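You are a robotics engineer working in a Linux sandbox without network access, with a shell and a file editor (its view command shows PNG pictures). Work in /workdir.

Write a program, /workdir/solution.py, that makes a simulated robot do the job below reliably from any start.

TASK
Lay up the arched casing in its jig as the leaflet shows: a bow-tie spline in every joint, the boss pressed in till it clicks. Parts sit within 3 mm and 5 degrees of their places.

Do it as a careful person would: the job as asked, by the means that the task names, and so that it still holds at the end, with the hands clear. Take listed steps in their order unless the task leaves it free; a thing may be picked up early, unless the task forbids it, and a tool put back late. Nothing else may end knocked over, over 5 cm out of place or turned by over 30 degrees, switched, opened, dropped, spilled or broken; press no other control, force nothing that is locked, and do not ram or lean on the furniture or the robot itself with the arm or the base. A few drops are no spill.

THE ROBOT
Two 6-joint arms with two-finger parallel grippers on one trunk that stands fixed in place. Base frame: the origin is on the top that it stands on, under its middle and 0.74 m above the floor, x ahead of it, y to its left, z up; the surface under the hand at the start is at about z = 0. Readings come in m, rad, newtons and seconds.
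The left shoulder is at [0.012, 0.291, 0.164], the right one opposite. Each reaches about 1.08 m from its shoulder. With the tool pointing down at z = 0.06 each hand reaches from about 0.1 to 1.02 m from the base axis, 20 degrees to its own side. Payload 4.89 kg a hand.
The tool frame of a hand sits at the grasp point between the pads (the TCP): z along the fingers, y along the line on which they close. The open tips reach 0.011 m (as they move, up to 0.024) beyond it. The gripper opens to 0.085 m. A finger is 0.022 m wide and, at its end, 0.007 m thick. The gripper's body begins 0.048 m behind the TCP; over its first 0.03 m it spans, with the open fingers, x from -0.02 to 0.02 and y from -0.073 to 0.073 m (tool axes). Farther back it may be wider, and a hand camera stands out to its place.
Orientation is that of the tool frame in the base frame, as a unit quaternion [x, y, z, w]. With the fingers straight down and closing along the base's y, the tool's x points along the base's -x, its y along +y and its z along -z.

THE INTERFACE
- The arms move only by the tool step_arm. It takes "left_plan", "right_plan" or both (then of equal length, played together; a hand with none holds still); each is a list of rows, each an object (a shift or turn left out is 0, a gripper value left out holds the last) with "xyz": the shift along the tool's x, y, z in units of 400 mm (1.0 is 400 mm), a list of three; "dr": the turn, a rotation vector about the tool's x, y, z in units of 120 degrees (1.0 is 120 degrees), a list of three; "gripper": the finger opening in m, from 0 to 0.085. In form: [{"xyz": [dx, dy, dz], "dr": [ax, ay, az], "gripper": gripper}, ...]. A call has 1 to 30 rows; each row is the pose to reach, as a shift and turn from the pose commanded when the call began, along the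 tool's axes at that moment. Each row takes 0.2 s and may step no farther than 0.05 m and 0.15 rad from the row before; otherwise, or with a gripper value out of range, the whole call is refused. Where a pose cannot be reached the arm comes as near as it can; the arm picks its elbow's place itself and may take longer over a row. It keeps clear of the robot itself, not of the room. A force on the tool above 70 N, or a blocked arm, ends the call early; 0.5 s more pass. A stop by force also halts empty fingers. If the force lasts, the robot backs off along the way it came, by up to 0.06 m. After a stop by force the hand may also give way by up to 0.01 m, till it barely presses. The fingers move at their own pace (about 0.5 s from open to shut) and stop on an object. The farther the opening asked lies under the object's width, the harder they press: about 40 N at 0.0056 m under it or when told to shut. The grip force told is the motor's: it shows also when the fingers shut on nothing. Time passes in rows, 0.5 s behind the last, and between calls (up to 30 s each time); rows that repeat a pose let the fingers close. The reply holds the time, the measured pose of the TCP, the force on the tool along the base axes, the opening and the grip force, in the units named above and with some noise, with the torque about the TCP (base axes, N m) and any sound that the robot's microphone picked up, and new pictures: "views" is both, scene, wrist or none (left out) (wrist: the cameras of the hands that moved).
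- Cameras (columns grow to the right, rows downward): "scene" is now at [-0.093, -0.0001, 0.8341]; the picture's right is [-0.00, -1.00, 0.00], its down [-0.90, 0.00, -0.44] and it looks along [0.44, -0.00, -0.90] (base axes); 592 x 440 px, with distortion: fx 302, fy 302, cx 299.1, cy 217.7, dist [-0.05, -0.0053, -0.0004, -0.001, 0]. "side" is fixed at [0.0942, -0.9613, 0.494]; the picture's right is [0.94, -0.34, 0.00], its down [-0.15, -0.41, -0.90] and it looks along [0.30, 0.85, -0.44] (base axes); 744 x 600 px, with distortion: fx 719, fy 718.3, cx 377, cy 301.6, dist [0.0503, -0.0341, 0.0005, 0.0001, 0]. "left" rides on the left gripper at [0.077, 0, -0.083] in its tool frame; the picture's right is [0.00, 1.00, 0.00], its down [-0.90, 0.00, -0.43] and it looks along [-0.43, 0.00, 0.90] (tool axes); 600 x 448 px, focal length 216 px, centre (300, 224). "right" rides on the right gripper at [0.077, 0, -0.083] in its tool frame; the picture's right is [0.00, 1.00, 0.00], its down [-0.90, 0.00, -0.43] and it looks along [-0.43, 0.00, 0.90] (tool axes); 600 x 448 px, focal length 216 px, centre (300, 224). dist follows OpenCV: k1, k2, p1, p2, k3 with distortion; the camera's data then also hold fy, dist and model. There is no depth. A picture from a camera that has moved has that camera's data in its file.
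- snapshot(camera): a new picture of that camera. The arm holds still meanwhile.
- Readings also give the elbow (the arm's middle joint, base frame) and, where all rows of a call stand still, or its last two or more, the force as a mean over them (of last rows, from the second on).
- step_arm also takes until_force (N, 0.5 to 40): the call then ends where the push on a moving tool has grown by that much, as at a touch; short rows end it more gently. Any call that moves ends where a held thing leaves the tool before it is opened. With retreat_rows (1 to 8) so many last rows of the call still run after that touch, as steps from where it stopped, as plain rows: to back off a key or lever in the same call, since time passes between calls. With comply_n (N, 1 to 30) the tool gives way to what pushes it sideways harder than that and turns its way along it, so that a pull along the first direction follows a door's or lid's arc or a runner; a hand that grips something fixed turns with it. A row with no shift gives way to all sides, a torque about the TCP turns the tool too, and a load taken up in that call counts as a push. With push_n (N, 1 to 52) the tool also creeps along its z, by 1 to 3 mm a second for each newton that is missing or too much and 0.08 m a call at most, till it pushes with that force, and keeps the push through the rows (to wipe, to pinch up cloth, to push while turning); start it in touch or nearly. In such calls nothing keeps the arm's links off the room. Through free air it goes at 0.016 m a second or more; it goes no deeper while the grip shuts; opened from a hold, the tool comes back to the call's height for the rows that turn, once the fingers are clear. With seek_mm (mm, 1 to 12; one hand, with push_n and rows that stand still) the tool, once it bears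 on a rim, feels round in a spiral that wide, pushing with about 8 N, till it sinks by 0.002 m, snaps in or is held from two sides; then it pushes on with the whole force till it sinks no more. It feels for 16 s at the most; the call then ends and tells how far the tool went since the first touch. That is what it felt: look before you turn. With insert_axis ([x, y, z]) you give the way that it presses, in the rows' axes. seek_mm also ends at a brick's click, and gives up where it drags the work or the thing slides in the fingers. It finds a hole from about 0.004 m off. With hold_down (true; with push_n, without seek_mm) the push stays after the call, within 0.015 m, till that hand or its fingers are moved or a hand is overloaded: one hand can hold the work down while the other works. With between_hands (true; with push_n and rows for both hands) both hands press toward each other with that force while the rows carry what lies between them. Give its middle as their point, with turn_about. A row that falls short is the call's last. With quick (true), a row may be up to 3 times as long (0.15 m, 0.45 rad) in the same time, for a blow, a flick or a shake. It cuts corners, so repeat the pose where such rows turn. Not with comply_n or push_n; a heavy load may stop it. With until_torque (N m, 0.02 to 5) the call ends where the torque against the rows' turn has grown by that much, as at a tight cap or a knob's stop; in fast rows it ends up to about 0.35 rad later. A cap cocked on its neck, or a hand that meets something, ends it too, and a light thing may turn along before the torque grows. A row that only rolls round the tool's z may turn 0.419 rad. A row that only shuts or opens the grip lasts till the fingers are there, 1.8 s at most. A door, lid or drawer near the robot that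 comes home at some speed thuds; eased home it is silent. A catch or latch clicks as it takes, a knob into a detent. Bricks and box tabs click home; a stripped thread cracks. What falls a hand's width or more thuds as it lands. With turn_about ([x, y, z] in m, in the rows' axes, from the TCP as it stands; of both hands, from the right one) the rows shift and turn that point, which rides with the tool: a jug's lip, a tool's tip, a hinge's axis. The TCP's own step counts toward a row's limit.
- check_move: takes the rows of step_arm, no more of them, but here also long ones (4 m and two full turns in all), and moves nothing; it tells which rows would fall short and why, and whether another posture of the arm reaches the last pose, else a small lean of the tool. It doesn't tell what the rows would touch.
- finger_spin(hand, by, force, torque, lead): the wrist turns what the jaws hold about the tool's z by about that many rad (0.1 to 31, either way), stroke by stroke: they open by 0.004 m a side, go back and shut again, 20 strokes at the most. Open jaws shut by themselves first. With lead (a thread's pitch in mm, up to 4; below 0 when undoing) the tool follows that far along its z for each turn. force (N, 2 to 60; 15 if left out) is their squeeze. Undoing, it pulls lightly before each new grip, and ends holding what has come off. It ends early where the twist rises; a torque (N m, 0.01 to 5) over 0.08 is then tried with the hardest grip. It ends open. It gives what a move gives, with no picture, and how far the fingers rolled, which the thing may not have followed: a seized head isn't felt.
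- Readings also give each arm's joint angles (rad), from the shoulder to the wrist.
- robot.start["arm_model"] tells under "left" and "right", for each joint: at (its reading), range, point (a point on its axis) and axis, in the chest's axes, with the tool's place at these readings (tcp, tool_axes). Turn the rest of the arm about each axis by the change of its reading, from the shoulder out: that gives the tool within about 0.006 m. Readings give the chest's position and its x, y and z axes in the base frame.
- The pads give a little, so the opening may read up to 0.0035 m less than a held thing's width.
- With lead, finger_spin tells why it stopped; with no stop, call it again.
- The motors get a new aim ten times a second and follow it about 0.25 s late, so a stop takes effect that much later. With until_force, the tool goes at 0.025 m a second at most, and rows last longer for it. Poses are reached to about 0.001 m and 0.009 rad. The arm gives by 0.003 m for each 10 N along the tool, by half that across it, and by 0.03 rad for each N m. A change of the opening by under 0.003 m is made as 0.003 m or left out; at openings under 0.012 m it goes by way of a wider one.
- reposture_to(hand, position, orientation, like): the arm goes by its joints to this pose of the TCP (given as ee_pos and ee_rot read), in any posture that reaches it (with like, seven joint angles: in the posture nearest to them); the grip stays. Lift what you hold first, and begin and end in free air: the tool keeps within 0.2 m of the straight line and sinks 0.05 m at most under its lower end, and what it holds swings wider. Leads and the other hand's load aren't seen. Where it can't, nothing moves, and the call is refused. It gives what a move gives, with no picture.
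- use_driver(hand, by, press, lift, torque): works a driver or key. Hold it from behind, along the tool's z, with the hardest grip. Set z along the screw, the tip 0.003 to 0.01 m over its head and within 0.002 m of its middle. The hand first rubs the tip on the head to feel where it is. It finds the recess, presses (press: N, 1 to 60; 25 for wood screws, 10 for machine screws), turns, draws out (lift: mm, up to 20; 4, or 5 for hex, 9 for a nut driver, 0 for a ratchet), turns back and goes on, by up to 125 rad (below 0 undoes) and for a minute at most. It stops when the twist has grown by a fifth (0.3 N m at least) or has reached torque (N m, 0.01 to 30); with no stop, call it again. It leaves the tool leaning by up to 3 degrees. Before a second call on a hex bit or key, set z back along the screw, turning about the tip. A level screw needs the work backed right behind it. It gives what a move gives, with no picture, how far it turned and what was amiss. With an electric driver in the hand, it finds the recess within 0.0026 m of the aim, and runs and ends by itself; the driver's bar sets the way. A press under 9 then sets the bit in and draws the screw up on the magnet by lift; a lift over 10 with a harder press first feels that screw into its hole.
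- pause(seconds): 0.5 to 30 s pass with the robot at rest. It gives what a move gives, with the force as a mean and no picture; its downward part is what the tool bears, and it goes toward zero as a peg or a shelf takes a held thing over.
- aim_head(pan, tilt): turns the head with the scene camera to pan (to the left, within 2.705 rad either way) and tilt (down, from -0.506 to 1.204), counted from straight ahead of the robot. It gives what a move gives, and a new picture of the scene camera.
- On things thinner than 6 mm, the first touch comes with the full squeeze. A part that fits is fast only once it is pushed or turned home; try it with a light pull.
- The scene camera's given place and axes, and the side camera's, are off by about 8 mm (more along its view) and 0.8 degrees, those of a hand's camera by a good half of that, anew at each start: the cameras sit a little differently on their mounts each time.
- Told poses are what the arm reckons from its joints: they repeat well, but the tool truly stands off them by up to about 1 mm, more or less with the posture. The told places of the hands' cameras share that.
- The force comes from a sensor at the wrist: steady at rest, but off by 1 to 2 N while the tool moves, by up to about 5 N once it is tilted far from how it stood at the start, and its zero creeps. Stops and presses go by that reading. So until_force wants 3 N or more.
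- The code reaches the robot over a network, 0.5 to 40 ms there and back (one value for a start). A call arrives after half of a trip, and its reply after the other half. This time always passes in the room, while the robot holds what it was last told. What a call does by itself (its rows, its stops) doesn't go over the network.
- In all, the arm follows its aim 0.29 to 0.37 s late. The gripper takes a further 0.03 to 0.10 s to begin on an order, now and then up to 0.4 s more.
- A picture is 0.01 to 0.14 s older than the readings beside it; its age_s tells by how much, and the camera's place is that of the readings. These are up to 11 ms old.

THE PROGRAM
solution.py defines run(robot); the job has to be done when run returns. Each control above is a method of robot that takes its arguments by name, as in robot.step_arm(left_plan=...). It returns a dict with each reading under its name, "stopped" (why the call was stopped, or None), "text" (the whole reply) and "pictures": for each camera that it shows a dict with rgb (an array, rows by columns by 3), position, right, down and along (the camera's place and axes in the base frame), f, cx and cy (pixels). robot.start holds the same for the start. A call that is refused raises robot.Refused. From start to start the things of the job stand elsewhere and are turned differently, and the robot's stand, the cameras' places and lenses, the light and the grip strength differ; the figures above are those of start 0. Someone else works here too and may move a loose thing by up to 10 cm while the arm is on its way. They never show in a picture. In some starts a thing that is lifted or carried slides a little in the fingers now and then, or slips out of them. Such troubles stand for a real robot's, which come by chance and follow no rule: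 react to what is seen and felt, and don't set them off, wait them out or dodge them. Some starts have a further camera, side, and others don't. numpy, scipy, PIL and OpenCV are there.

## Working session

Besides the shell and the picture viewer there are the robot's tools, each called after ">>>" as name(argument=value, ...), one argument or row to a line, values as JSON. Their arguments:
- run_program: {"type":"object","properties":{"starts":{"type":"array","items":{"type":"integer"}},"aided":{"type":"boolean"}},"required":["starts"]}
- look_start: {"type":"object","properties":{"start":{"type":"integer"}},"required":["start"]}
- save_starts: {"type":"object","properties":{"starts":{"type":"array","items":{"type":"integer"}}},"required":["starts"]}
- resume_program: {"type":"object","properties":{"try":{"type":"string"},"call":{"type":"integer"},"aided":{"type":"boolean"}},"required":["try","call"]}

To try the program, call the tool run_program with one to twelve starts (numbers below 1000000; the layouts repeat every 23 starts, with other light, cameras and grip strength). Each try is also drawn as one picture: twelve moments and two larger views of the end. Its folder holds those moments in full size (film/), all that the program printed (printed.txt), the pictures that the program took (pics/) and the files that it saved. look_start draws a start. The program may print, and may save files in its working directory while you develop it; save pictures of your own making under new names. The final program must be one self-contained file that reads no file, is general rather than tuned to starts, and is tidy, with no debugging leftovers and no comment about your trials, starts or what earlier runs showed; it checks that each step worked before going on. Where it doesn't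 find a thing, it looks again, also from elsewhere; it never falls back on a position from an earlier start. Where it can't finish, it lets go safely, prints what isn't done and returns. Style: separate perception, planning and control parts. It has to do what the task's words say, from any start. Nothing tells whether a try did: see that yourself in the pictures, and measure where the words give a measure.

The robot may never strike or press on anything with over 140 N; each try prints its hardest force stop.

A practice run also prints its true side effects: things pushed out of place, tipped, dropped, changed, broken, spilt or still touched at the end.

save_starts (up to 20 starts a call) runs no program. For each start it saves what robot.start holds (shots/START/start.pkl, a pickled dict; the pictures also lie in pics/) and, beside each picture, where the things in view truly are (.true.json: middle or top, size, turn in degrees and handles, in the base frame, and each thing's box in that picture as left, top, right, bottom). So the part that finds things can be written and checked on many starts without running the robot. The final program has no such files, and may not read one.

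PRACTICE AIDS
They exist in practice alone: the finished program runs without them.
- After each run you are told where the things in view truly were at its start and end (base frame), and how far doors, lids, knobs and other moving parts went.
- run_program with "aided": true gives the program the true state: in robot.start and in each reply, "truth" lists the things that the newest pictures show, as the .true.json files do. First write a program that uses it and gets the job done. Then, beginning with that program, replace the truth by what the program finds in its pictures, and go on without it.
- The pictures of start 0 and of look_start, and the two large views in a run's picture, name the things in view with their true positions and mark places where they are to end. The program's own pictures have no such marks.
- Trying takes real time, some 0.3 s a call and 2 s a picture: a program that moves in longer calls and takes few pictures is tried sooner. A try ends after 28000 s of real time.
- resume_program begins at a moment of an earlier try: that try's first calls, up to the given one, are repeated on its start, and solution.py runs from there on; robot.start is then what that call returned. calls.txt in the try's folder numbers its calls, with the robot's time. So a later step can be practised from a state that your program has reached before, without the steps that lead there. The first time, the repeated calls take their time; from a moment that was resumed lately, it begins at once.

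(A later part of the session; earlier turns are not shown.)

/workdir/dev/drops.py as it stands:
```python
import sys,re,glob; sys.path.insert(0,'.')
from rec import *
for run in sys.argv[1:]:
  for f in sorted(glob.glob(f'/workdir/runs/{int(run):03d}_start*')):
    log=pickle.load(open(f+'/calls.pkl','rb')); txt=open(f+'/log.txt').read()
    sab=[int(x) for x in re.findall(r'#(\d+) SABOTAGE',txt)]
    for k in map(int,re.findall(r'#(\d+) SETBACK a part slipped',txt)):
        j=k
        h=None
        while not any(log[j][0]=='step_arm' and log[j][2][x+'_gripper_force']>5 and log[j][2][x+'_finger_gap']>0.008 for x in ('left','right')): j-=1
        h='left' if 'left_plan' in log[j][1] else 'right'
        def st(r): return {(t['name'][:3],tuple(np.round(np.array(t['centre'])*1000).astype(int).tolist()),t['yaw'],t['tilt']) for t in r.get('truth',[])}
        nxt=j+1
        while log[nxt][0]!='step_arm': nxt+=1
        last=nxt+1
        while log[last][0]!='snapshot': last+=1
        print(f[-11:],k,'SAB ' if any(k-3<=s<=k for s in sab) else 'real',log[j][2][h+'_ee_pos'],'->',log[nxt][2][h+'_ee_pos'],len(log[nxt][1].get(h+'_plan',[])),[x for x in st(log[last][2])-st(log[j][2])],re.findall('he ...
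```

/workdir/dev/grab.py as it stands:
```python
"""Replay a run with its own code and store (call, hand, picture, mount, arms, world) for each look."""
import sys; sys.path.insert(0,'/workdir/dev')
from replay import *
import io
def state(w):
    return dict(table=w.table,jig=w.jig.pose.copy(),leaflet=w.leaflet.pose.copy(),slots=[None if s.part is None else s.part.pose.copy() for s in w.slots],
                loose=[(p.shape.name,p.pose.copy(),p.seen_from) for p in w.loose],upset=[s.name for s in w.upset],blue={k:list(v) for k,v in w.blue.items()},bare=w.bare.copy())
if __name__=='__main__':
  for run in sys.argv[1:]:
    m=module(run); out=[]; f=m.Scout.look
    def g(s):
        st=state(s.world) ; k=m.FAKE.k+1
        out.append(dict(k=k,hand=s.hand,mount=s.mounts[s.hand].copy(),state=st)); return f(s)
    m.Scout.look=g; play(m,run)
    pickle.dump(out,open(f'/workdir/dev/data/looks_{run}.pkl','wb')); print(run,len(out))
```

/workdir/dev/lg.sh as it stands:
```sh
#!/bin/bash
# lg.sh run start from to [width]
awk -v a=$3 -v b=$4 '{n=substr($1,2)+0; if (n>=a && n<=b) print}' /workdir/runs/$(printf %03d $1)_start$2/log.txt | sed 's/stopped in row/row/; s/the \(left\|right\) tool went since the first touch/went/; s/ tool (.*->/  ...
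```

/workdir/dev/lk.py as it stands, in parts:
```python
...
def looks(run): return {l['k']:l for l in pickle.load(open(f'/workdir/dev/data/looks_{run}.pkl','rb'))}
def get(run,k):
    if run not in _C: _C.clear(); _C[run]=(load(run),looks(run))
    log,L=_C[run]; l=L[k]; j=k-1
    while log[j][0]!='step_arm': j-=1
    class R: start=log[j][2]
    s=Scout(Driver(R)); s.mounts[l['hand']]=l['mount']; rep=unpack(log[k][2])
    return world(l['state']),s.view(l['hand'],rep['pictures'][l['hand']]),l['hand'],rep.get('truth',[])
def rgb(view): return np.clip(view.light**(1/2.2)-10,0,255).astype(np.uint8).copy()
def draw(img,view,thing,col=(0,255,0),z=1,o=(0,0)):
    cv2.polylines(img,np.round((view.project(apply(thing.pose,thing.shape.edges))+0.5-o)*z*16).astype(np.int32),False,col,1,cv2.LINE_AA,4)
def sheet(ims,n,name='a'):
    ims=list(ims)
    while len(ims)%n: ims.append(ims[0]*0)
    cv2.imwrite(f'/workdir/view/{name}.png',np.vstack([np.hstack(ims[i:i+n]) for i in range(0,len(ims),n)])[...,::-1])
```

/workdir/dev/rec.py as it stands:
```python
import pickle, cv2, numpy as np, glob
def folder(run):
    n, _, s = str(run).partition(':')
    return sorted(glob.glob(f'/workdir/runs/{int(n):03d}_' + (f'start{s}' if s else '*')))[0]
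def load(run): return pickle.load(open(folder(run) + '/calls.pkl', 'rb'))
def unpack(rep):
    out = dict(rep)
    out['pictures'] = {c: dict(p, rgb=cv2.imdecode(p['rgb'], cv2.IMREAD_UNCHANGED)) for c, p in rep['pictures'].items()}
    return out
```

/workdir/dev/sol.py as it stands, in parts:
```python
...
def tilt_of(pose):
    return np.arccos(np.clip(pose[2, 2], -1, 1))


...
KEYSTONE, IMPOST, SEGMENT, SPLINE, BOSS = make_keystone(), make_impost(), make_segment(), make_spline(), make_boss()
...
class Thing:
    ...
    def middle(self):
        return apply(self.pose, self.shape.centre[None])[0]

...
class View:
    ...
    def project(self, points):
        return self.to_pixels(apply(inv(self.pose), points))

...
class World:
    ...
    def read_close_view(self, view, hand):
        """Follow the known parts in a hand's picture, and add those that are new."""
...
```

>>> run_program(
  starts=[0,3,7,12,16,20],
  aided=true,
)

```text
start 0: the program ran to its end; ended at 933 s after 535 calls; force stops 0; side effects: none; picture: runs/013_start0/film.png
truly, at the start (base frame, m): tapered keystone middle [0.394, -0.335, 0.015], turned -139.0 degrees; reeded impost block middle [0.351, -0.441, 0.011], turned 156.0 degrees; reeded impost block middle [0.162, -0.324, 0.011], turned 111.0 degrees; curved casing segment middle [0.345, 0.271, 0.011], turned 92.0 degrees; curved casing segment middle [0.471, 0.465, 0.011], turned -11.0 degrees; curved casing segment middle [0.471, 0.294, 0.011], turned 173.0 degrees; curved casing segment middle [0.192, 0.336, 0.011], turned -93.0 degrees; bow-tie spline middle [0.143, -0.251, 0.012], turned 169.0 degrees; bow-tie spline middle [0.272, -0.307, 0.012], turned -74.0 degrees; bow-tie spline middle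 [0.476, -0.314, 0.012], turned -161.0 degrees; bow-tie spline middle [0.212, -0.44, 0.012], turned -169.0 degrees; bow-tie spline middle [0.45, -0.45, 0.012], turned 144.0 degrees; bow-tie spline middle [0.522, -0.493, 0.012], turned 175.0 degrees; round walnut boss middle [0.404, -0.53, 0.01], turned 137.0 degrees; leaflet middle [0.632, -0.045, 0.133], turned -89.0 degrees
truly, at the end (base frame, m): tapered keystone middle [0.422, -0.03, 0.033], turned -90.0 degrees; reeded impost block middle [0.232, -0.184, 0.029], turned -90.0 degrees; reeded impost block middle [0.232, 0.125, 0.029], turned -90.0 degrees; curved casing segment middle [0.308, -0.171, 0.029], turned -160.0 degrees; curved casing segment middle [0.308, 0.111, 0.029], turned -21.0 degrees; curved casing segment middle [0.387, -0.103, 0.029], turned -119.0 degrees; curved casing segment middle [0.387, 0.043, 0.029], turned -61.0 degrees; bow-tie spline middle [0.408, -0.006, 0.042], turned -171.0 degrees; bow-tie spline middle [0.256, 0.125, 0.042], turned -90.0 degrees; bow-tie spline middle [0.256, -0.184, 0.042], turned 90.0 degrees; bow-tie spline middle [0.356, 0.087, 0.042], turned -131.0 degrees; bow-tie spline middle [0.356, -0.147, 0.042], turned -49.0 degrees; bow-tie spline middle [0.409, -0.054, 0.042], turned -9.0 degrees; round walnut boss middle [0.445, -0.03, 0.05], turned 38.0 degrees
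The casing is laid up, and the boss is home.
535 calls 848 s real 56 s cpu SAB; #240 slip; SAB; #274 slip; #322 a part is not where it was; #325 a part is not where it was; SAB; #371 slip; #396 the fingers did not shut on the part; #400 a part is not where it was; SAB; #424 slip; #429 a part is not where it was; SAB; #438 slip; SAB; #451 slip; SAB; #463 slip; #468 a part is not where it was

start 3: the program ran to its end; ended at 904 s after 493 calls; force stops 0; side effects: none; picture: runs/013_start3/film.png
truly, at the start (base frame, m): tapered keystone middle [0.223, -0.397, 0.015], turned -180.0 degrees; reeded impost block middle [0.41, -0.287, 0.011], turned -70.0 degrees; reeded impost block middle [0.55, -0.247, 0.011], turned 107.0 degrees; curved casing segment middle [0.256, 0.36, 0.011], turned -5.0 degrees; curved casing segment middle [0.207, 0.486, 0.011], turned 71.0 degrees; curved casing segment middle [0.392, 0.355, 0.011], turned -90.0 degrees; curved casing segment middle [0.539, 0.481, 0.011], turned 133.0 degrees; bow-tie spline middle [0.15, 0.052, 0.012], turned -173.0 degrees; bow-tie spline middle [0.072, -0.125, 0.012], turned 138.0 degrees; bow-tie spline middle [0.144, -0.202, 0.012], turned 61.0 degrees; bow-tie spline middle [0.22, -0.327, 0.012], turned 93.0 degrees; bow-tie spline middle [0.445, -0.41, 0.012], turned -29.0 degrees; bow-tie spline middle [0.349, -0.188, 0.012], turned 27.0 degrees; round walnut boss middle [0.31, -0.271, 0.01], turned -114.0 degrees; leaflet middle [0.632, 0.121, 0.133], turned -89.0 degrees
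truly, at the end (base frame, m): tapered keystone middle [0.422, 0.069, 0.033], turned -90.0 degrees; reeded impost block middle [0.232, 0.224, 0.029], turned -90.0 degrees; reeded impost block middle [0.232, -0.084, 0.029], turned -90.0 degrees; curved casing segment middle [0.308, 0.211, 0.029], turned -20.0 degrees; curved casing segment middle [0.387, 0.143, 0.029], turned -61.0 degrees; curved casing segment middle [0.308, -0.071, 0.029], turned -160.0 degrees; curved casing segment middle [0.387, -0.004, 0.029], turned -119.0 degrees; bow-tie spline middle [0.255, -0.084, 0.042], turned 90.0 degrees; bow-tie spline middle [0.256, 0.223, 0.042], turned 90.0 degrees; bow-tie spline middle [0.409, 0.046, 0.042], turned -10.0 degrees; bow-tie spline middle [0.357, 0.187, 0.042], turned 49.0 degrees; bow-tie spline middle [0.409, 0.094, 0.042], turned -171.0 degrees; bow-tie spline middle [0.356, -0.048, 0.042], turned 130.0 degrees; round walnut boss middle [0.445, 0.069, 0.05], turned 156.0 degrees
The casing is laid up, and the boss is home.
493 calls 874 s real 64 s cpu SAB; #66 slip; SAB; #167 slip; #216 slip; SAB; #323 slip; #345 a part is not where it was; #348 a part is not where it was; #351 a part is not where it was; SAB; #362 slip; SAB; #395 slip; SAB; #420 slip; #430 a part is not where it was; #434 a part is not where it was; #437 a part is not where it was; #441 a part is not where it was; SAB; #465 slip

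start 7: the program ran to its end; ended at 837 s after 443 calls; force stops 0; side effects: none; picture: runs/013_start7/film.png
truly, at the start (base frame, m): tapered keystone middle [0.548, -0.241, 0.015], turned -94.0 degrees; reeded impost block middle [0.209, -0.204, 0.011], turned 96.0 degrees; reeded impost block middle [0.254, -0.367, 0.011], turned 88.0 degrees; curved casing segment middle [0.094, 0.238, 0.011], turned 4.0 degrees; curved casing segment middle [0.269, 0.375, 0.011], turned -2.0 degrees; curved casing segment middle [0.531, 0.381, 0.011], turned 168.0 degrees; curved casing segment middle [0.453, 0.509, 0.011], turned -31.0 degrees; bow-tie spline middle [0.106, 0.065, 0.012], turned 133.0 degrees; bow-tie spline middle [0.392, -0.485, 0.012], turned 163.0 degrees; bow-tie spline middle [0.034, -0.282, 0.012], turned 117.0 degrees; bow-tie spline middle [0.088, -0.081, 0.012], turned -35.0 degrees; bow-tie spline middle [0.275, -0.262, 0.012], turned 53.0 degrees; bow-tie spline middle [0.457, -0.293, 0.012], turned -86.0 degrees; round walnut boss middle [0.283, -0.46, 0.01], turned -165.0 degrees; leaflet middle [0.612, 0.094, 0.133], turned -88.0 degrees
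truly, at the end (base frame, m): tapered keystone middle [0.422, 0.07, 0.033], turned -90.0 degrees; reeded impost block middle [0.232, -0.084, 0.029], turned -90.0 degrees; reeded impost block middle [0.232, 0.224, 0.029], turned -90.0 degrees; curved casing segment middle [0.387, 0.143, 0.029], turned -61.0 degrees; curved casing segment middle [0.308, 0.211, 0.029], turned -20.0 degrees; curved casing segment middle [0.387, -0.003, 0.029], turned -119.0 degrees; curved casing segment middle [0.308, -0.071, 0.029], turned -160.0 degrees; bow-tie spline middle [0.256, 0.225, 0.042], turned 90.0 degrees; bow-tie spline middle [0.504, 0.013, 0.012], turned -11.0 degrees; bow-tie spline middle [0.356, 0.187, 0.042], turned 49.0 degrees; bow-tie spline middle [0.256, -0.084, 0.042], turned 90.0 degrees; bow-tie spline middle [0.357, -0.047, 0.042], turned -49.0 degrees; bow-tie spline middle [0.408, 0.046, 0.042], turned 171.0 degrees; round walnut boss middle [0.283, -0.46, 0.01], turned -165.0 degrees
Stopped: at the top left spline, no spline can be reached.
Not done: top left spline, boss.
443 calls 756 s real 63 s cpu SAB; #106 slip; SAB; #183 slip; #255 slip; SAB; #283 slip; SAB; #328 slip; SAB; #376 slip; #403 no spline can be reached; #405 no spline can be reached; #407 no spline can be reached; #409 no spline can be reached; #411 no spline can be reached; #413 no spline can be reached; #415 no spline can be reached; #417 no spline can be reached; #419 no spline can be reached; #421 no spline can be reached;

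start 12: the program ran to its end; ended at 947 s after 595 calls; force stops 0; side effects: none; picture: runs/013_start12/film.png
truly, at the start (base frame, m): tapered keystone middle [0.157, -0.262, 0.015], turned 131.0 degrees; reeded impost block middle [0.306, -0.563, 0.011], turned -65.0 degrees; reeded impost block middle [0.53, -0.393, 0.011], turned -84.0 degrees; curved casing segment middle [0.04, 0.169, 0.011], turned -172.0 degrees; curved casing segment middle [0.203, 0.33, 0.011], turned 76.0 degrees; curved casing segment middle [0.405, 0.266, 0.011], turned -31.0 degrees; curved casing segment middle [0.545, 0.37, 0.011], turned 102.0 degrees; bow-tie spline middle [0.273, -0.33, 0.012], turned 13.0 degrees; bow-tie spline middle [0.43, -0.314, 0.012], turned 135.0 degrees; bow-tie spline middle [0.623, -0.36, 0.012], turned -32.0 degrees; bow-tie spline middle [0.324, -0.405, 0.012], turned 57.0 degrees; bow-tie spline middle [0.259, -0.44, 0.012], turned 173.0 degrees; bow-tie spline middle [0.539, -0.257, 0.012], turned 122.0 degrees; round walnut boss middle [0.354, -0.312, 0.01], turned -62.0 degrees; leaflet middle [0.603, 0.005, 0.133], turned -89.0 degrees
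truly, at the end (base frame, m): tapered keystone middle [0.422, -0.029, 0.033], turned -90.0 degrees; reeded impost block middle [0.231, -0.184, 0.029], turned -90.0 degrees; reeded impost block middle [0.232, 0.124, 0.029], turned -90.0 degrees; curved casing segment middle [0.355, -0.066, 0.035], turned -34.0 degrees; curved casing segment middle [0.413, -0.109, 0.048], turned -145.0 degrees; curved casing segment middle [0.307, -0.171, 0.029], turned -160.0 degrees; curved casing segment middle [0.583, 0.432, 0.011], turned 100.0 degrees; bow-tie spline middle [0.273, -0.33, 0.012], turned 13.0 degrees; bow-tie spline middle [0.43, -0.314, 0.012], turned 135.0 degrees; bow-tie spline middle [0.623, -0.36, 0.012], turned -32.0 degrees; bow-tie spline middle [0.324, -0.405, 0.012], turned 57.0 degrees; bow-tie spline middle [0.259, -0.44, 0.012], turned 173.0 degrees; bow-tie spline middle [0.539, -0.257, 0.012], turned 122.0 degrees; round walnut boss middle [0.354, -0.312, 0.01], turned -62.0 degrees
Stopped: at the upper right segment, a part slipped out of the fingers.
Not done: upper right segment, lower left segment, upper left segment, bottom right spline, middle right spline, top right spline, bottom left spline, middle left spline, top left spline, boss.
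595 calls 1003 s real 72 s cpu SAB; #102 slip; SAB; #154 slip; SAB; #187 slip; #218 the part does not go in; #234 slip; #263 the part does not go in; #298 the part does not go in; #332 the part does not go in; #366 the part does not go in; #400 the part does not go in; SAB; #430 slip

start 16: the program ran to its end; ended at 1004 s after 503 calls; force stops 0; side effects: none; picture: runs/013_start16/film.png
truly, at the start (base frame, m): tapered keystone middle [0.343, -0.471, 0.015], turned 104.0 degrees; reeded impost block middle [0.383, -0.238, 0.011], turned 54.0 degrees; reeded impost block middle [0.621, -0.238, 0.011], turned 70.0 degrees; curved casing segment middle [0.206, 0.374, 0.011], turned 1.0 degrees; curved casing segment middle [0.235, 0.544, 0.011], turned 138.0 degrees; curved casing segment middle [0.482, 0.371, 0.011], turned -130.0 degrees; curved casing segment middle [0.455, 0.524, 0.011], turned -114.0 degrees; bow-tie spline middle [0.248, -0.238, 0.012], turned 37.0 degrees; bow-tie spline middle [0.116, -0.298, 0.012], turned 153.0 degrees; bow-tie spline middle [0.478, -0.301, 0.012], turned 82.0 degrees; bow-tie spline middle [0.125, 0.006, 0.012], turned -154.0 degrees; bow-tie spline middle [0.279, -0.348, 0.012], turned 180.0 degrees; bow-tie spline middle [0.45, -0.42, 0.012], turned 105.0 degrees; round walnut boss middle [0.364, -0.321, 0.01], turned -54.0 degrees; leaflet middle [0.606, 0.057, 0.133], turned -94.0 degrees
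truly, at the end (base frame, m): tapered keystone middle [0.422, 0.07, 0.033], turned -90.0 degrees; reeded impost block middle [0.232, -0.084, 0.029], turned -90.0 degrees; reeded impost block middle [0.232, 0.224, 0.029], turned -90.0 degrees; curved casing segment middle [0.308, -0.071, 0.029], turned -160.0 degrees; curved casing segment middle [0.387, 0.144, 0.029], turned -60.0 degrees; curved casing segment middle [0.388, -0.003, 0.029], turned -119.0 degrees; curved casing segment middle [0.308, 0.211, 0.029], turned -20.0 degrees; bow-tie spline middle [0.256, 0.224, 0.042], turned 90.0 degrees; bow-tie spline middle [0.408, 0.094, 0.042], turned 10.0 degrees; bow-tie spline middle [0.357, -0.047, 0.042], turned -49.0 degrees; bow-tie spline middle [0.409, 0.046, 0.042], turned 171.0 degrees; bow-tie spline middle [0.257, -0.084, 0.042], turned 90.0 degrees; bow-tie spline middle [0.356, 0.187, 0.042], turned 50.0 degrees; round walnut boss middle [0.491, -0.08, 0.014], turned 108.0 degrees
Stopped: at the boss, no boss can be reached.
Not done: boss.
503 calls 846 s real 64 s cpu SAB; #160 slip; SAB; #203 slip; #214 the fingers did not shut on the part; SAB; #316 slip; #389 no spline was found; SAB; #425 slip; SAB; #455 slip; #461 no boss can be reached; #464 no boss can be reached; #467 no boss can be reached; #470 no boss can be reached; #472 no boss can be reached; #474 no boss can be reached; #476 no boss can be reached; #478 no boss can be reached; #480 no boss can be

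start 20: the program ran to its end; ended at 762 s after 435 calls; force stops 0; side effects: none; picture: runs/013_start20/film.png
truly, at the start (base frame, m): tapered keystone middle [0.575, -0.234, 0.015], turned -45.0 degrees; reeded impost block middle [0.45, -0.254, 0.011], turned 83.0 degrees; reeded impost block middle [0.413, -0.432, 0.011], turned 86.0 degrees; curved casing segment middle [0.084, 0.228, 0.011], turned -146.0 degrees; curved casing segment middle [0.271, 0.439, 0.011], turned 155.0 degrees; curved casing segment middle [0.426, 0.369, 0.011], turned 131.0 degrees; curved casing segment middle [0.595, 0.419, 0.011], turned -139.0 degrees; bow-tie spline middle [0.383, -0.186, 0.012], turned 137.0 degrees; bow-tie spline middle [0.57, -0.357, 0.012], turned -53.0 degrees; bow-tie spline middle [0.306, -0.288, 0.012], turned -64.0 degrees; bow-tie spline middle [0.447, -0.181, 0.012], turned -100.0 degrees; bow-tie spline middle [0.103, -0.102, 0.012], turned -111.0 degrees; bow-tie spline middle [0.318, -0.368, 0.012], turned 136.0 degrees; round walnut boss middle [0.244, -0.322, 0.01], turned -154.0 degrees; leaflet middle [0.63, 0.077, 0.133], turned -89.0 degrees
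truly, at the end (base frame, m): tapered keystone middle [0.422, 0.07, 0.033], turned -90.0 degrees; reeded impost block middle [0.232, -0.083, 0.029], turned -90.0 degrees; reeded impost block middle [0.231, 0.224, 0.029], turned -90.0 degrees; curved casing segment middle [0.308, -0.07, 0.029], turned -160.0 degrees; curved casing segment middle [0.308, 0.211, 0.029], turned -20.0 degrees; curved casing segment middle [0.387, -0.004, 0.029], turned -119.0 degrees; curved casing segment middle [0.388, 0.143, 0.029], turned -61.0 degrees; bow-tie spline middle [0.256, -0.083, 0.042], turned -90.0 degrees; bow-tie spline middle [0.409, 0.094, 0.042], turned -171.0 degrees; bow-tie spline middle [0.256, 0.224, 0.042], turned -90.0 degrees; bow-tie spline middle [0.409, 0.045, 0.042], turned 171.0 degrees; bow-tie spline middle [0.356, -0.047, 0.042], turned 130.0 degrees; bow-tie spline middle [0.356, 0.187, 0.042], turned -130.0 degrees; round walnut boss middle [0.524, 0.059, 0.015], turned -160.0 degrees
Stopped: at the boss, no boss can be reached.
Not done: boss.
435 calls 691 s real 42 s cpu #41 slip; SAB; #262 slip; #334 slip; SAB; #345 slip; SAB; #374 slip; #380 no boss can be reached; #382 no boss can be reached; #386 no boss can be reached; #390 no boss can be reached; #392 no boss can be reached; #394 no boss can be reached; #396 no boss can be reached; #398 no boss can be reached; #400 no boss can be reached; #402 no boss can be reached; #406 no boss can be reached; #410 no boss
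```

```bash
cd /workdir/dev; sed -i "s/for x in st(log\[last\]\[2\])-st(log\[j\]\[2\])\]/for x in st(log[last][2])-st(log[j][2]) if x[0] not in ('lea','glu')]/; s/print(f\[-11:\]/print(f[-11:].replace('_start',':')/" drops.py; python drops.py 9 10 13 | sed 's/\[\]$//; s/[ ]*\([0-9]\),/\1,/g' | cut -c1-190; ls ../runs
```

```text
/013:0 240 SAB  [0.1427, -0.2513, 0.0963] -> [0.2531, -0.051, 0.1179] 20 [('bow', (207, -112, 36), -93.0, 0)] 
/013:0 274 SAB  [0.2069, -0.1127, 0.1198] -> [0.2563, 0.1245, 0.1262] 11 [('bow', (262, 74, 34), -99.0, 90)] 
/013:0 371 SAB  [0.4035, -0.5295, 0.0903] -> [0.4429, -0.0296, 0.1344] 16 [('rou', (566, -290, 10), -163.0, 180)] 
/013:0 424 SAB  [0.5915, -0.3452, 0.0875] -> [0.5773, -0.3522, 0.0831] 21 [('rou', (565, -347, 10), 90.0, 180)] 
/013:0 438 SAB  [0.5376, -0.3477, 0.0868] -> [0.6133, -0.4129, 0.0792] 16 [('rou', (508, -328, 14), 63.0, 90)] 
/013:0 451 SAB  [0.4822, -0.3141, 0.0897] -> [0.5222, -0.3514, 0.0762] 18 [('rou', (539, -358, 10), 54.0, 180)] 
/013:0 463 SAB  [0.5424, -0.3857, 0.0865] -> [0.5188, -0.3671, 0.0822] 22 [('rou', (435, -348, 10), -67.0, 180)] 
013:12 102 SAB  [0.3787, -0.2065, 0.1094] -> [0.2207, -0.0715, 0.1092] 25 [('ree', (236, -77, 35), -168.0, 0)] 
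013:12 154 SAB  [0.4074, 0.2689, 0.0897] -> [0.3071, -0.1753, 0.1064] 23 [('cur', (312, -177, 33), -163.0, 8)] 
013:12 187 SAB  [0.2647, 0.0655, 0.0976] -> [0.3958, -0.0942, 0.1063] 20 [('cur', (362, -58, 43), -65.0, 20)] 
013:12 234 real [0.3726, 0.3127, 0.0303] -> [0.3723, 0.3127, 0.0875] 5 [('cur', (373, 301, 11), 76.0, 0)] 
013:12 430 SAB  [0.3923, -0.1216, 0.0728] -> [0.3915, -0.1212, 0.1332] 9 [('cur', (355, -66, 35), -34.0, 0), ('cur', (413, -109, 48), -145.0, 30)] 
013:16 160 SAB  [0.2569, 0.5212, 0.091] -> [0.3846, 0.2839, 0.1046] 20 [('cur', (317, 462, 11), 50.0, 0)] 
013:16 203 SAB  [0.2493, -0.2378, 0.095] -> [0.2561, -0.0846, 0.1255] 18 [('bow', (239, -168, 12), 25.0, 0)] 
013:16 316 SAB  [0.1206, -0.2881, 0.0981] -> [0.4058, 0.1054, 0.1283] 15 [('bow', (360, -49, 66), 176.0, 0)] 
013:16 425 SAB  [0.3589, -0.0473, 0.0917] -> [0.3579, -0.0457, 0.1523] 7 [('bow', (423, -101, 36), -34.0, 180)] 
013:16 455 SAB  [0.3636, -0.3206, 0.091] -> [0.4449, 0.0711, 0.1342] 12 [('rou', (491, -80, 14), 108.0, 77)] 
013:20 41 real [0.5752, -0.2352, 0.0215] -> [0.575, -0.2353, 0.0815] 5 [('tap', (561, -246, 15), -46.0, 0)] 
013:20 262 SAB  [0.4228, -0.0267, 0.1121] -> [0.357, 0.187, 0.125] 17 [('bow', (415, 43, 66), -37.0, 0)] 
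013:20 334 real [0.5741, -0.3551, 0.0383] -> [0.5778, -0.3517, 0.0984] 5 [('bow', (605, -332, 10), 136.0, 90)] 
013:20 345 SAB  [0.6282, -0.3535, 0.0844] -> [0.595, -0.3209, 0.0802] 18 [('bow', (525, -299, 12), 88.0, 180)] 
013:20 374 SAB  [0.2523, -0.3174, 0.0931] -> [0.4495, 0.0612, 0.1358] 17 [('tap', (422, 70, 33), -90.0, 0), ('rou', (524, 59, 15), -160.0, 134)] 
/013:3 66 SAB  [0.2988, -0.1309, 0.1007] -> [0.2329, -0.0838, 0.105] 12 [('ree', (237, -99, 33), -98.0, 7)] 
/013:3 167 SAB  [0.2206, 0.5251, 0.0895] -> [0.4086, 0.1091, 0.1077] 24 [('tap', (422, 69, 33), -90.0, 0), ('cur', (308, 211, 29), -20.0, 0), ('cur', (396, 149, 33), -58.0, 8), ('cur', (387,
/013:3 216 real [0.349, -0.188, 0.0359] -> [0.3488, -0.1882, 0.0949] 5 [] 
/013:3 323 SAB  [0.3101, -0.271, 0.0912] -> [0.4277, -0.1046, 0.1165] 23 [('rou', (564, -256, 11), 97.0, 46)] 
/013:3 362 SAB  [0.567, -0.2585, 0.0908] -> [0.2936, -0.1158, 0.1301] 20 [('rou', (372, -191, 14), 26.0, 90)] ['heard: thud']
/013:3 395 SAB  [0.3649, -0.1742, 0.088] -> [0.3974, -0.2308, 0.0877] 11 [('rou', (406, -286, 10), -49.0, 180)] 
/013:3 420 SAB  [0.4053, -0.3557, 0.0857] -> [0.3857, -0.3068, 0.0795] 15 [('rou', (338, -341, 11), -158.0, 46)] 
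/013:3 465 SAB  [0.3419, -0.2371, 0.0907] -> [0.446, 0.0702, 0.1334] 12 [('rou', (508, -29, 10), -155.0, 0)] 
/013:7 106 SAB  [0.4546, 0.5114, 0.0888] -> [0.2506, -0.0074, 0.1091] 22 [('cur', (229, 141, 35), -132.0, 0)] 
/013:7 183 SAB  [0.2547, 0.0886, 0.1087] -> [0.3836, -0.017, 0.1057] 8 [('cur', (313, 58, 35), -110.0, 0)] 
/013:7 255 real [0.0882, -0.0816, 0.0359] -> [0.0882, -0.0815, 0.096] 5 [('bow', (87, -82, 12), -35.0, 0)] 
/013:7 283 SAB  [0.2744, -0.2616, 0.0958] -> [0.356, -0.0472, 0.1251] 15 [('bow', (328, -186, 12), 8.0, 0)] 
/013:7 328 SAB  [0.496, -0.1542, 0.1112] -> [0.2544, 0.2224, 0.1245] 19 [('bow', (504, 13, 12), -11.0, 0)] 
/013:7 376 SAB  [0.0284, -0.2736, 0.0963] -> [0.3623, 0.1936, 0.1264] 20 [('cur', (387, 144, 29), -61.0, 0), ('bow', (326, 140, 36), 15.0, 180)] 
002_start1
004_start0
005_start0
006_start0
007_start0
008_start0
009_start0
009_start1
009_start3
009_start4
010_start10
010_start11
010_start12
010_start13
010_start14
010_start15
010_start16
010_start5
010_start6
010_start7
010_start8
010_start9
011_start14
011_start17
011_start18
011_start19
011_start2
011_start20
011_start21
011_start22
011_start5
011_start9
012_start12
012_start14
012_start16
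012_start19
013_start0
013_start12
013_start16
013_start20
013_start3
013_start7
```

```bash
cd /workdir/dev; ./lg.sh 13 12 150 266 170 | grep -v "  look\|step_arm"
```

```text
#153 SABOTAGE
#154 SETBACK a part slipped out of the fingers
#154 FIND MISSING ['segment'] [ 0.3 -0.2 0.1]
#156 look right 10 known, lacking ['segment'] strays 0
#158 look right 10 known, lacking ['segment'] strays 0
#158 on jig segment: (312.6,-181.5,22.6 yaw-162.9 tilt5.6)
#158 SEAT segment (312.6,-181.5,22.6 yaw-162.9 tilt5.6) right w0.0525 cost 0.6 lean 6 -> (308.5,-175.1,18.0 yaw-159.8 tilt0.0)
#161 look right 11 known, lacking [] strays 0
#168 hold [-0.2 -0. 0.1]mm [-0. 0.2 0.3]deg
#168 goal [0.3 0. 0.3]mm [-0.1 -0. -0.3]deg
#172 insert True [-0.3 -0.6 0.4]mm [-0.4 -0. 0.1]deg
#175 inspect lower right segment [ 0.5 -0.3 -0.3]mm [ 0. -0.1 -0.1]deg True
#175 == upper right segment t=355.4
#175 SEAT segment (41.0,164.9,-0.0 yaw-172.3 tilt0.0) right w0.0525 cost 1.0 lean 0 -> (389.6,-105.9,18.0 yaw-119.3 tilt0.0)
#179 look right 10 known, lacking [] strays 0
#185 SABOTAGE
#187 SETBACK a part slipped out of the fingers
#187 FIND MISSING ['segment'] [ 0.4 -0.1 0.1]
#189 look right 9 known, lacking ['segment'] strays 0
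#191 look right 9 known, lacking ['segment'] strays 0
#191 on jig segment: (450.7,-77.5,-2.8 yaw-90.3 tilt8.3)
#191 SEAT segment (199.1,330.1,-0.0 yaw75.9 tilt0.0) right w0.0525 cost 2.0 lean 10 -> (389.6,-105.9,18.0 yaw-119.3 tilt0.0)
#195 look right 10 known, lacking [] strays 0
#203 hold [ 0.1 -0.1 -0.2]mm [-0.1 0.3 -0.2]deg
#203 goal [-0.7 -0.4 -0.2]mm [-0.2 -0.1 0.1]deg
#205 insert False [-0.3 10. 30.7]mm [-0.5 0.3 0.3]deg
#209 hold [-0.4 -0.3 -2.5]mm [-0.1 -0.1 -0.3]deg
#209 goal [-0.9 -0.3 0.1]mm [-0.1 -0.1 0.2]deg
#211 insert False [-0.3 11.2 25.8]mm [ 0.3 -0.2 -0. ]deg
#215 hold [ 0.3 -0.1 0.2]mm [-0. -0.2 -0.1]deg
#215 goal [-1.1 -0.3 0.7]mm [ 0. -0. 0.3]deg
#217 insert False [-0.4 10.1 22.5]mm [-0.1 0.2 -0.2]deg
#218 SETBACK the part does not go in
#218 set down at (368.3,300.4,0.0 yaw75.8 tilt0.0)
#226 look right 10 known, lacking [] strays 0
#226 SEAT segment (368.8,299.6,-0.0 yaw75.1 tilt0.0) right w0.0525 cost 1.0 lean 0 -> (389.6,-105.9,18.0 yaw-119.3 tilt0.0)
#229 look right 10 known, lacking [] strays 0
#234 SETBACK a part slipped out of the fingers
#234 FIND MISSING ['segment'] [0.4 0.3 0.1]
#236 look right 10 known, lacking [] strays 0
#236 SEAT segment (369.4,301.6,-0.0 yaw75.6 tilt0.0) right w0.0525 cost 1.0 lean 0 -> (389.6,-105.9,18.0 yaw-119.3 tilt0.0)
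#240 look right 10 known, lacking [] strays 0
#248 hold [ 0.2 0.5 -0.2]mm [0. 0.2 0.2]deg
#248 goal [-0.4 0.7 0.3]mm [-0.1 0.1 0.1]deg
#250 insert False [-0.1 10.6 26.3]mm [-0.1 0.3 -0.1]deg
#254 hold [-0.2 -0.1 -0.3]mm [-0. 0.7 -0.3]deg
#254 goal [-0.4 0.2 0.3]mm [-0.1 0.2 0.1]deg
#256 insert False [-0.2 10.3 25.1]mm [ 0.1 -0.2 0.1]deg
#260 hold [-0. 0.1 -0. ]mm [-0. 0.6 -0.1]deg
#260 goal [-0.4 0.4 0.3]mm [-0.1 0.1 0.1]deg
#262 insert False [-0.5 9.8 25.1]mm [0. 0.4 0. ]deg
#263 SETBACK the part does not go in
#263 set down at (408.3,300.4,0.0 yaw75.6 tilt0.0)
```

```bash
cd /workdir/dev; (python grab.py 13:0 13:12 13:7 > /tmp/a.txt & python grab.py 13:3 13:16 13:20 > /tmp/b.txt; wait); python - <<'E'
from lk import *
ims=[]
for run in ('13:20','13:0','13:16','13:7'):
    seen={}
    for k in looks(run):
        w,v,h,t=get(run,k)
        for x in t:
            if 'spline' in x['name'] and (x['tilt']>5 or abs(x['centre'][2]-0.012)<0.001):
                c=np.array(x['centre']); d=norm(c-v.eye); px=v.project(c[None])[0].astype(int)
                if d<0.19 and (px>40).all() and (px<v.size-40).all() and not v.covered[px[1],px[0]] and seen.setdefault(x['tilt'],0)<(2 if x['tilt'] else 1):
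                    seen[x['tilt']]+=1
                    im=cv2.resize(rgb(v)[px[1]-40:px[1]+40,px[0]-40:px[0]+40],None,fx=3,fy=3,interpolation=cv2.INTER_CUBIC); im=np.clip(im*1.5,0,255).astype(np.uint8)
                    cv2.putText(im,f"{run}#{k} tilt {x['tilt']}",(2,14),0,0.5,(255,255,0)); ims.append(im)
sheet(ims[:15],5)
E
```

```text
(no output)
```

View /workdir/view/a.png

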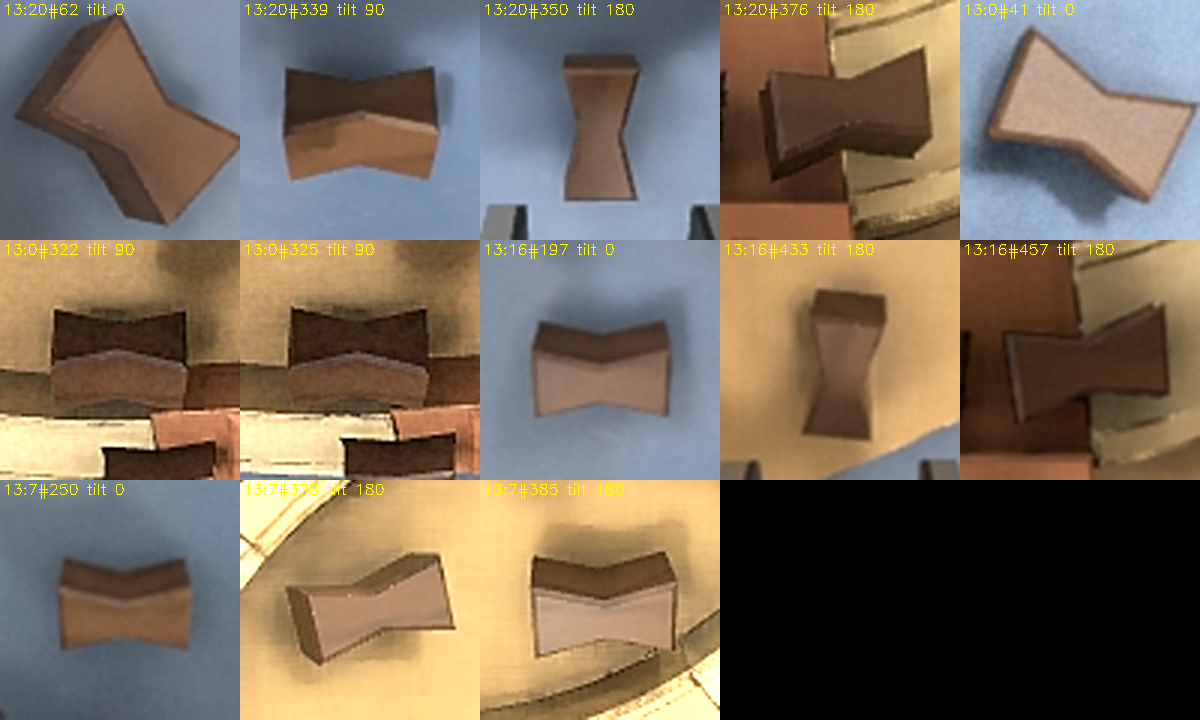

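```bash
cd /workdir/dev; ./lg.sh 13 3 323 362 150 | grep -v "  look\|step_arm"; ./lg.sh 13 3 420 465 150 | grep -v "  look\|step_arm"; ./lg.sh 13 0 371 424 150 | grep -v "  look\|step_arm"; python - <<'E'
from lk import *
ims=[]
for run,ks in (('13:3',(345,348,351,354,430,434,437,441,444)),('13:0',range(385,415))):
    for k in [k for k in looks(run) if k in ks]:
        w,v,h,t=get(run,k); w.read_close_view(v,h)
        for p in w.loose:
            if p.shape is BOSS:
                x=[x for x in t if 'boss' in x['name']][0]
                px=np.clip(v.project(p.middle[None])[0].astype(int),33,v.size-33)
                im=cv2.resize(rgb(v)[px[1]-33:px[1]+33,px[0]-33:px[0]+33],None,fx=3,fy=3,interpolation=cv2.INTER_CUBIC); im=np.clip(im*1.5,0,255).astype(np.uint8); raw=im.copy(); draw(im,v,p,z=3,o=px-33)
                im=cv2.addWeighted(im,.45,raw,.55,0)
                cv2.putText(im,f"{run}#{k} {np.degrees(tilt_of(p.pose)):.0f} true {x['tilt']}",(2,14),0,0.45,(255,255,0)); ims.append(im)
sheet(ims[:18],6)
E
```

```text
#323 SETBACK a part slipped out of the fingers
#323 FIND MISSING ['boss'] [0.4 0.1 0.1]
#326 look right 0 known, lacking ['boss'] strays 0
#328 look right 0 known, lacking ['boss'] strays 0
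#328 on jig boss: False
#335 look left 0 known, lacking ['boss'] strays 0
#342 look right 1 known, lacking [] strays 0
#342 SHIFT boss (558.4,-253.9,5.0 yaw63.5 tilt50.0) right w0.027 cost 3.4 lean 30 -> (551.4,-229.4,0.0 yaw63.5 tilt0.0)
#345 look right 1 known, lacking [] strays 0
#345 SETBACK a part is not where it was
#345 SEAT boss (566.7,-258.2,-0.0 yaw60.8 tilt0.0) right w0.027 cost 0.0 lean 0 -> (445.5,70.4,43.0 yaw-90.0 tilt0.0)
#348 look right 1 known, lacking [] strays 0
#348 SETBACK a part is not where it was
#348 SHIFT boss (557.7,-251.5,5.0 yaw58.1 tilt50.0) right w0.027 cost 3.4 lean 21 -> (591.4,-269.4,0.0 yaw58.1 tilt0.0)
#351 look right 1 known, lacking [] strays 0
#351 SETBACK a part is not where it was
#351 SEAT boss (566.5,-258.2,-0.0 yaw59.8 tilt0.0) right w0.027 cost 0.0 lean 0 -> (445.5,70.4,43.0 yaw-90.0 tilt0.0)
#355 look right 1 known, lacking [] strays 1
#360 SABOTAGE
#362 SETBACK a part slipped out of the fingers
#362 FIND MISSING ['boss'] [0.4 0.1 0.1]
#420 SETBACK a part slipped out of the fingers
#420 FIND MISSING ['boss'] [ 0.4 -0.3 0.1]
#422 look right 1 known, lacking [] strays 0
#422 SHIFT boss (350.1,-339.4,13.9 yaw-79.1 tilt90.0) left w0.027 cost 9.6 lean 30 -> (471.4,-309.4,0.0 yaw100.9 tilt0.0)
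#430 look left 1 known, lacking [] strays 0
#430 SETBACK a part is not where it was
#430 SHIFT boss (344.8,-338.6,5.0 yaw-75.3 tilt50.0) left w0.027 cost 4.1 lean 20 -> (341.4,-239.4,0.0 yaw-75.3 tilt0.0)
#434 look left 1 known, lacking [] strays 0
#434 SETBACK a part is not where it was
#434 SEAT boss (335.2,-341.8,0.0 yaw-70.8 tilt0.0) left w0.027 cost 0.0 lean 0 -> (445.5,70.4,43.0 yaw-90.0 tilt0.0)
#437 look left 1 known, lacking [] strays 0
#437 SETBACK a part is not where it was
#437 SHIFT boss (348.5,-336.5,13.9 yaw-68.1 tilt90.0) left w0.027 cost 10.9 lean 30 -> (461.4,-259.4,0.0 yaw111.9 tilt0.0)
#441 look left 1 known, lacking [] strays 0
#441 SETBACK a part is not where it was
#441 SHIFT boss (345.2,-342.0,5.0 yaw-86.3 tilt50.0) left w0.027 cost 4.2 lean 20 -> (341.4,-239.4,0.0 yaw-86.3 tilt0.0)
#445 look left 1 known, lacking [] strays 0
#449 set down at (341.4,-239.4,0.0 yaw-86.3 tilt0.0)
#456 look left 1 known, lacking [] strays 0
#456 SEAT boss (342.7,-237.1,-0.0 yaw-86.5 tilt0.0) left w0.027 cost 0.0 lean 0 -> (445.5,70.4,43.0 yaw-30.0 tilt0.0)
#459 look left 1 known, lacking [] strays 0
#464 SABOTAGE
#465 SETBACK a part slipped out of the fingers
#465 FIND MISSING ['boss'] [0.4 0.1 0.1]
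#371 SETBACK a part slipped out of the fingers
#371 FIND MISSING ['boss'] [ 0.4 -0. 0.1]
#373 look right 0 known, lacking ['boss'] strays 0
#375 look right 0 known, lacking ['boss'] strays 1
#375 on jig boss: False
#382 look left 1 known, lacking [] strays 0
#382 SEAT boss (561.8,-286.0,-0.0 yaw7.5 tilt0.0) right w0.027 cost 2.1 lean 20 -> (444.3,-29.7,43.0 yaw-90.0 tilt0.0)
#389 look right 1 known, lacking [] strays 0
#396 look right 1 known, lacking [] strays 0
#396 SETBACK the fingers did not shut on the part
#396 SEAT boss (566.7,-286.6,-0.0 yaw23.5 tilt0.0) right w0.027 cost 2.1 lean 20 -> (444.3,-29.7,43.0 yaw-90.0 tilt0.0)
#400 look right 1 known, lacking [] strays 0
#400 SETBACK a part is not where it was
#400 SHIFT boss (567.0,-285.2,19.7 yaw-45.1 tilt180.0) right w0.027 cost 49.6 lean 20 -> (567.9,-330.1,19.7 yaw-45.1 tilt180.0)
#403 look right 1 known, lacking [] strays 0
#407 set down at (567.9,-330.1,19.7 yaw-45.1 tilt180.0)
#414 look right 1 known, lacking [] strays 0
#414 SHIFT boss (567.5,-330.3,19.7 yaw60.4 tilt180.0) right w0.027 cost 30.6 lean 30 -> (593.1,-338.7,13.9 yaw150.4 tilt90.0)
#417 look right 1 known, lacking [] strays 0
#421 set down at (593.1,-338.7,13.9 yaw150.4 tilt90.0)
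#422 SABOTAGE
#424 SETBACK a part slipped out of the fingers
#424 FIND MISSING ['boss'] [ 0.6 -0.4 0.1]
```

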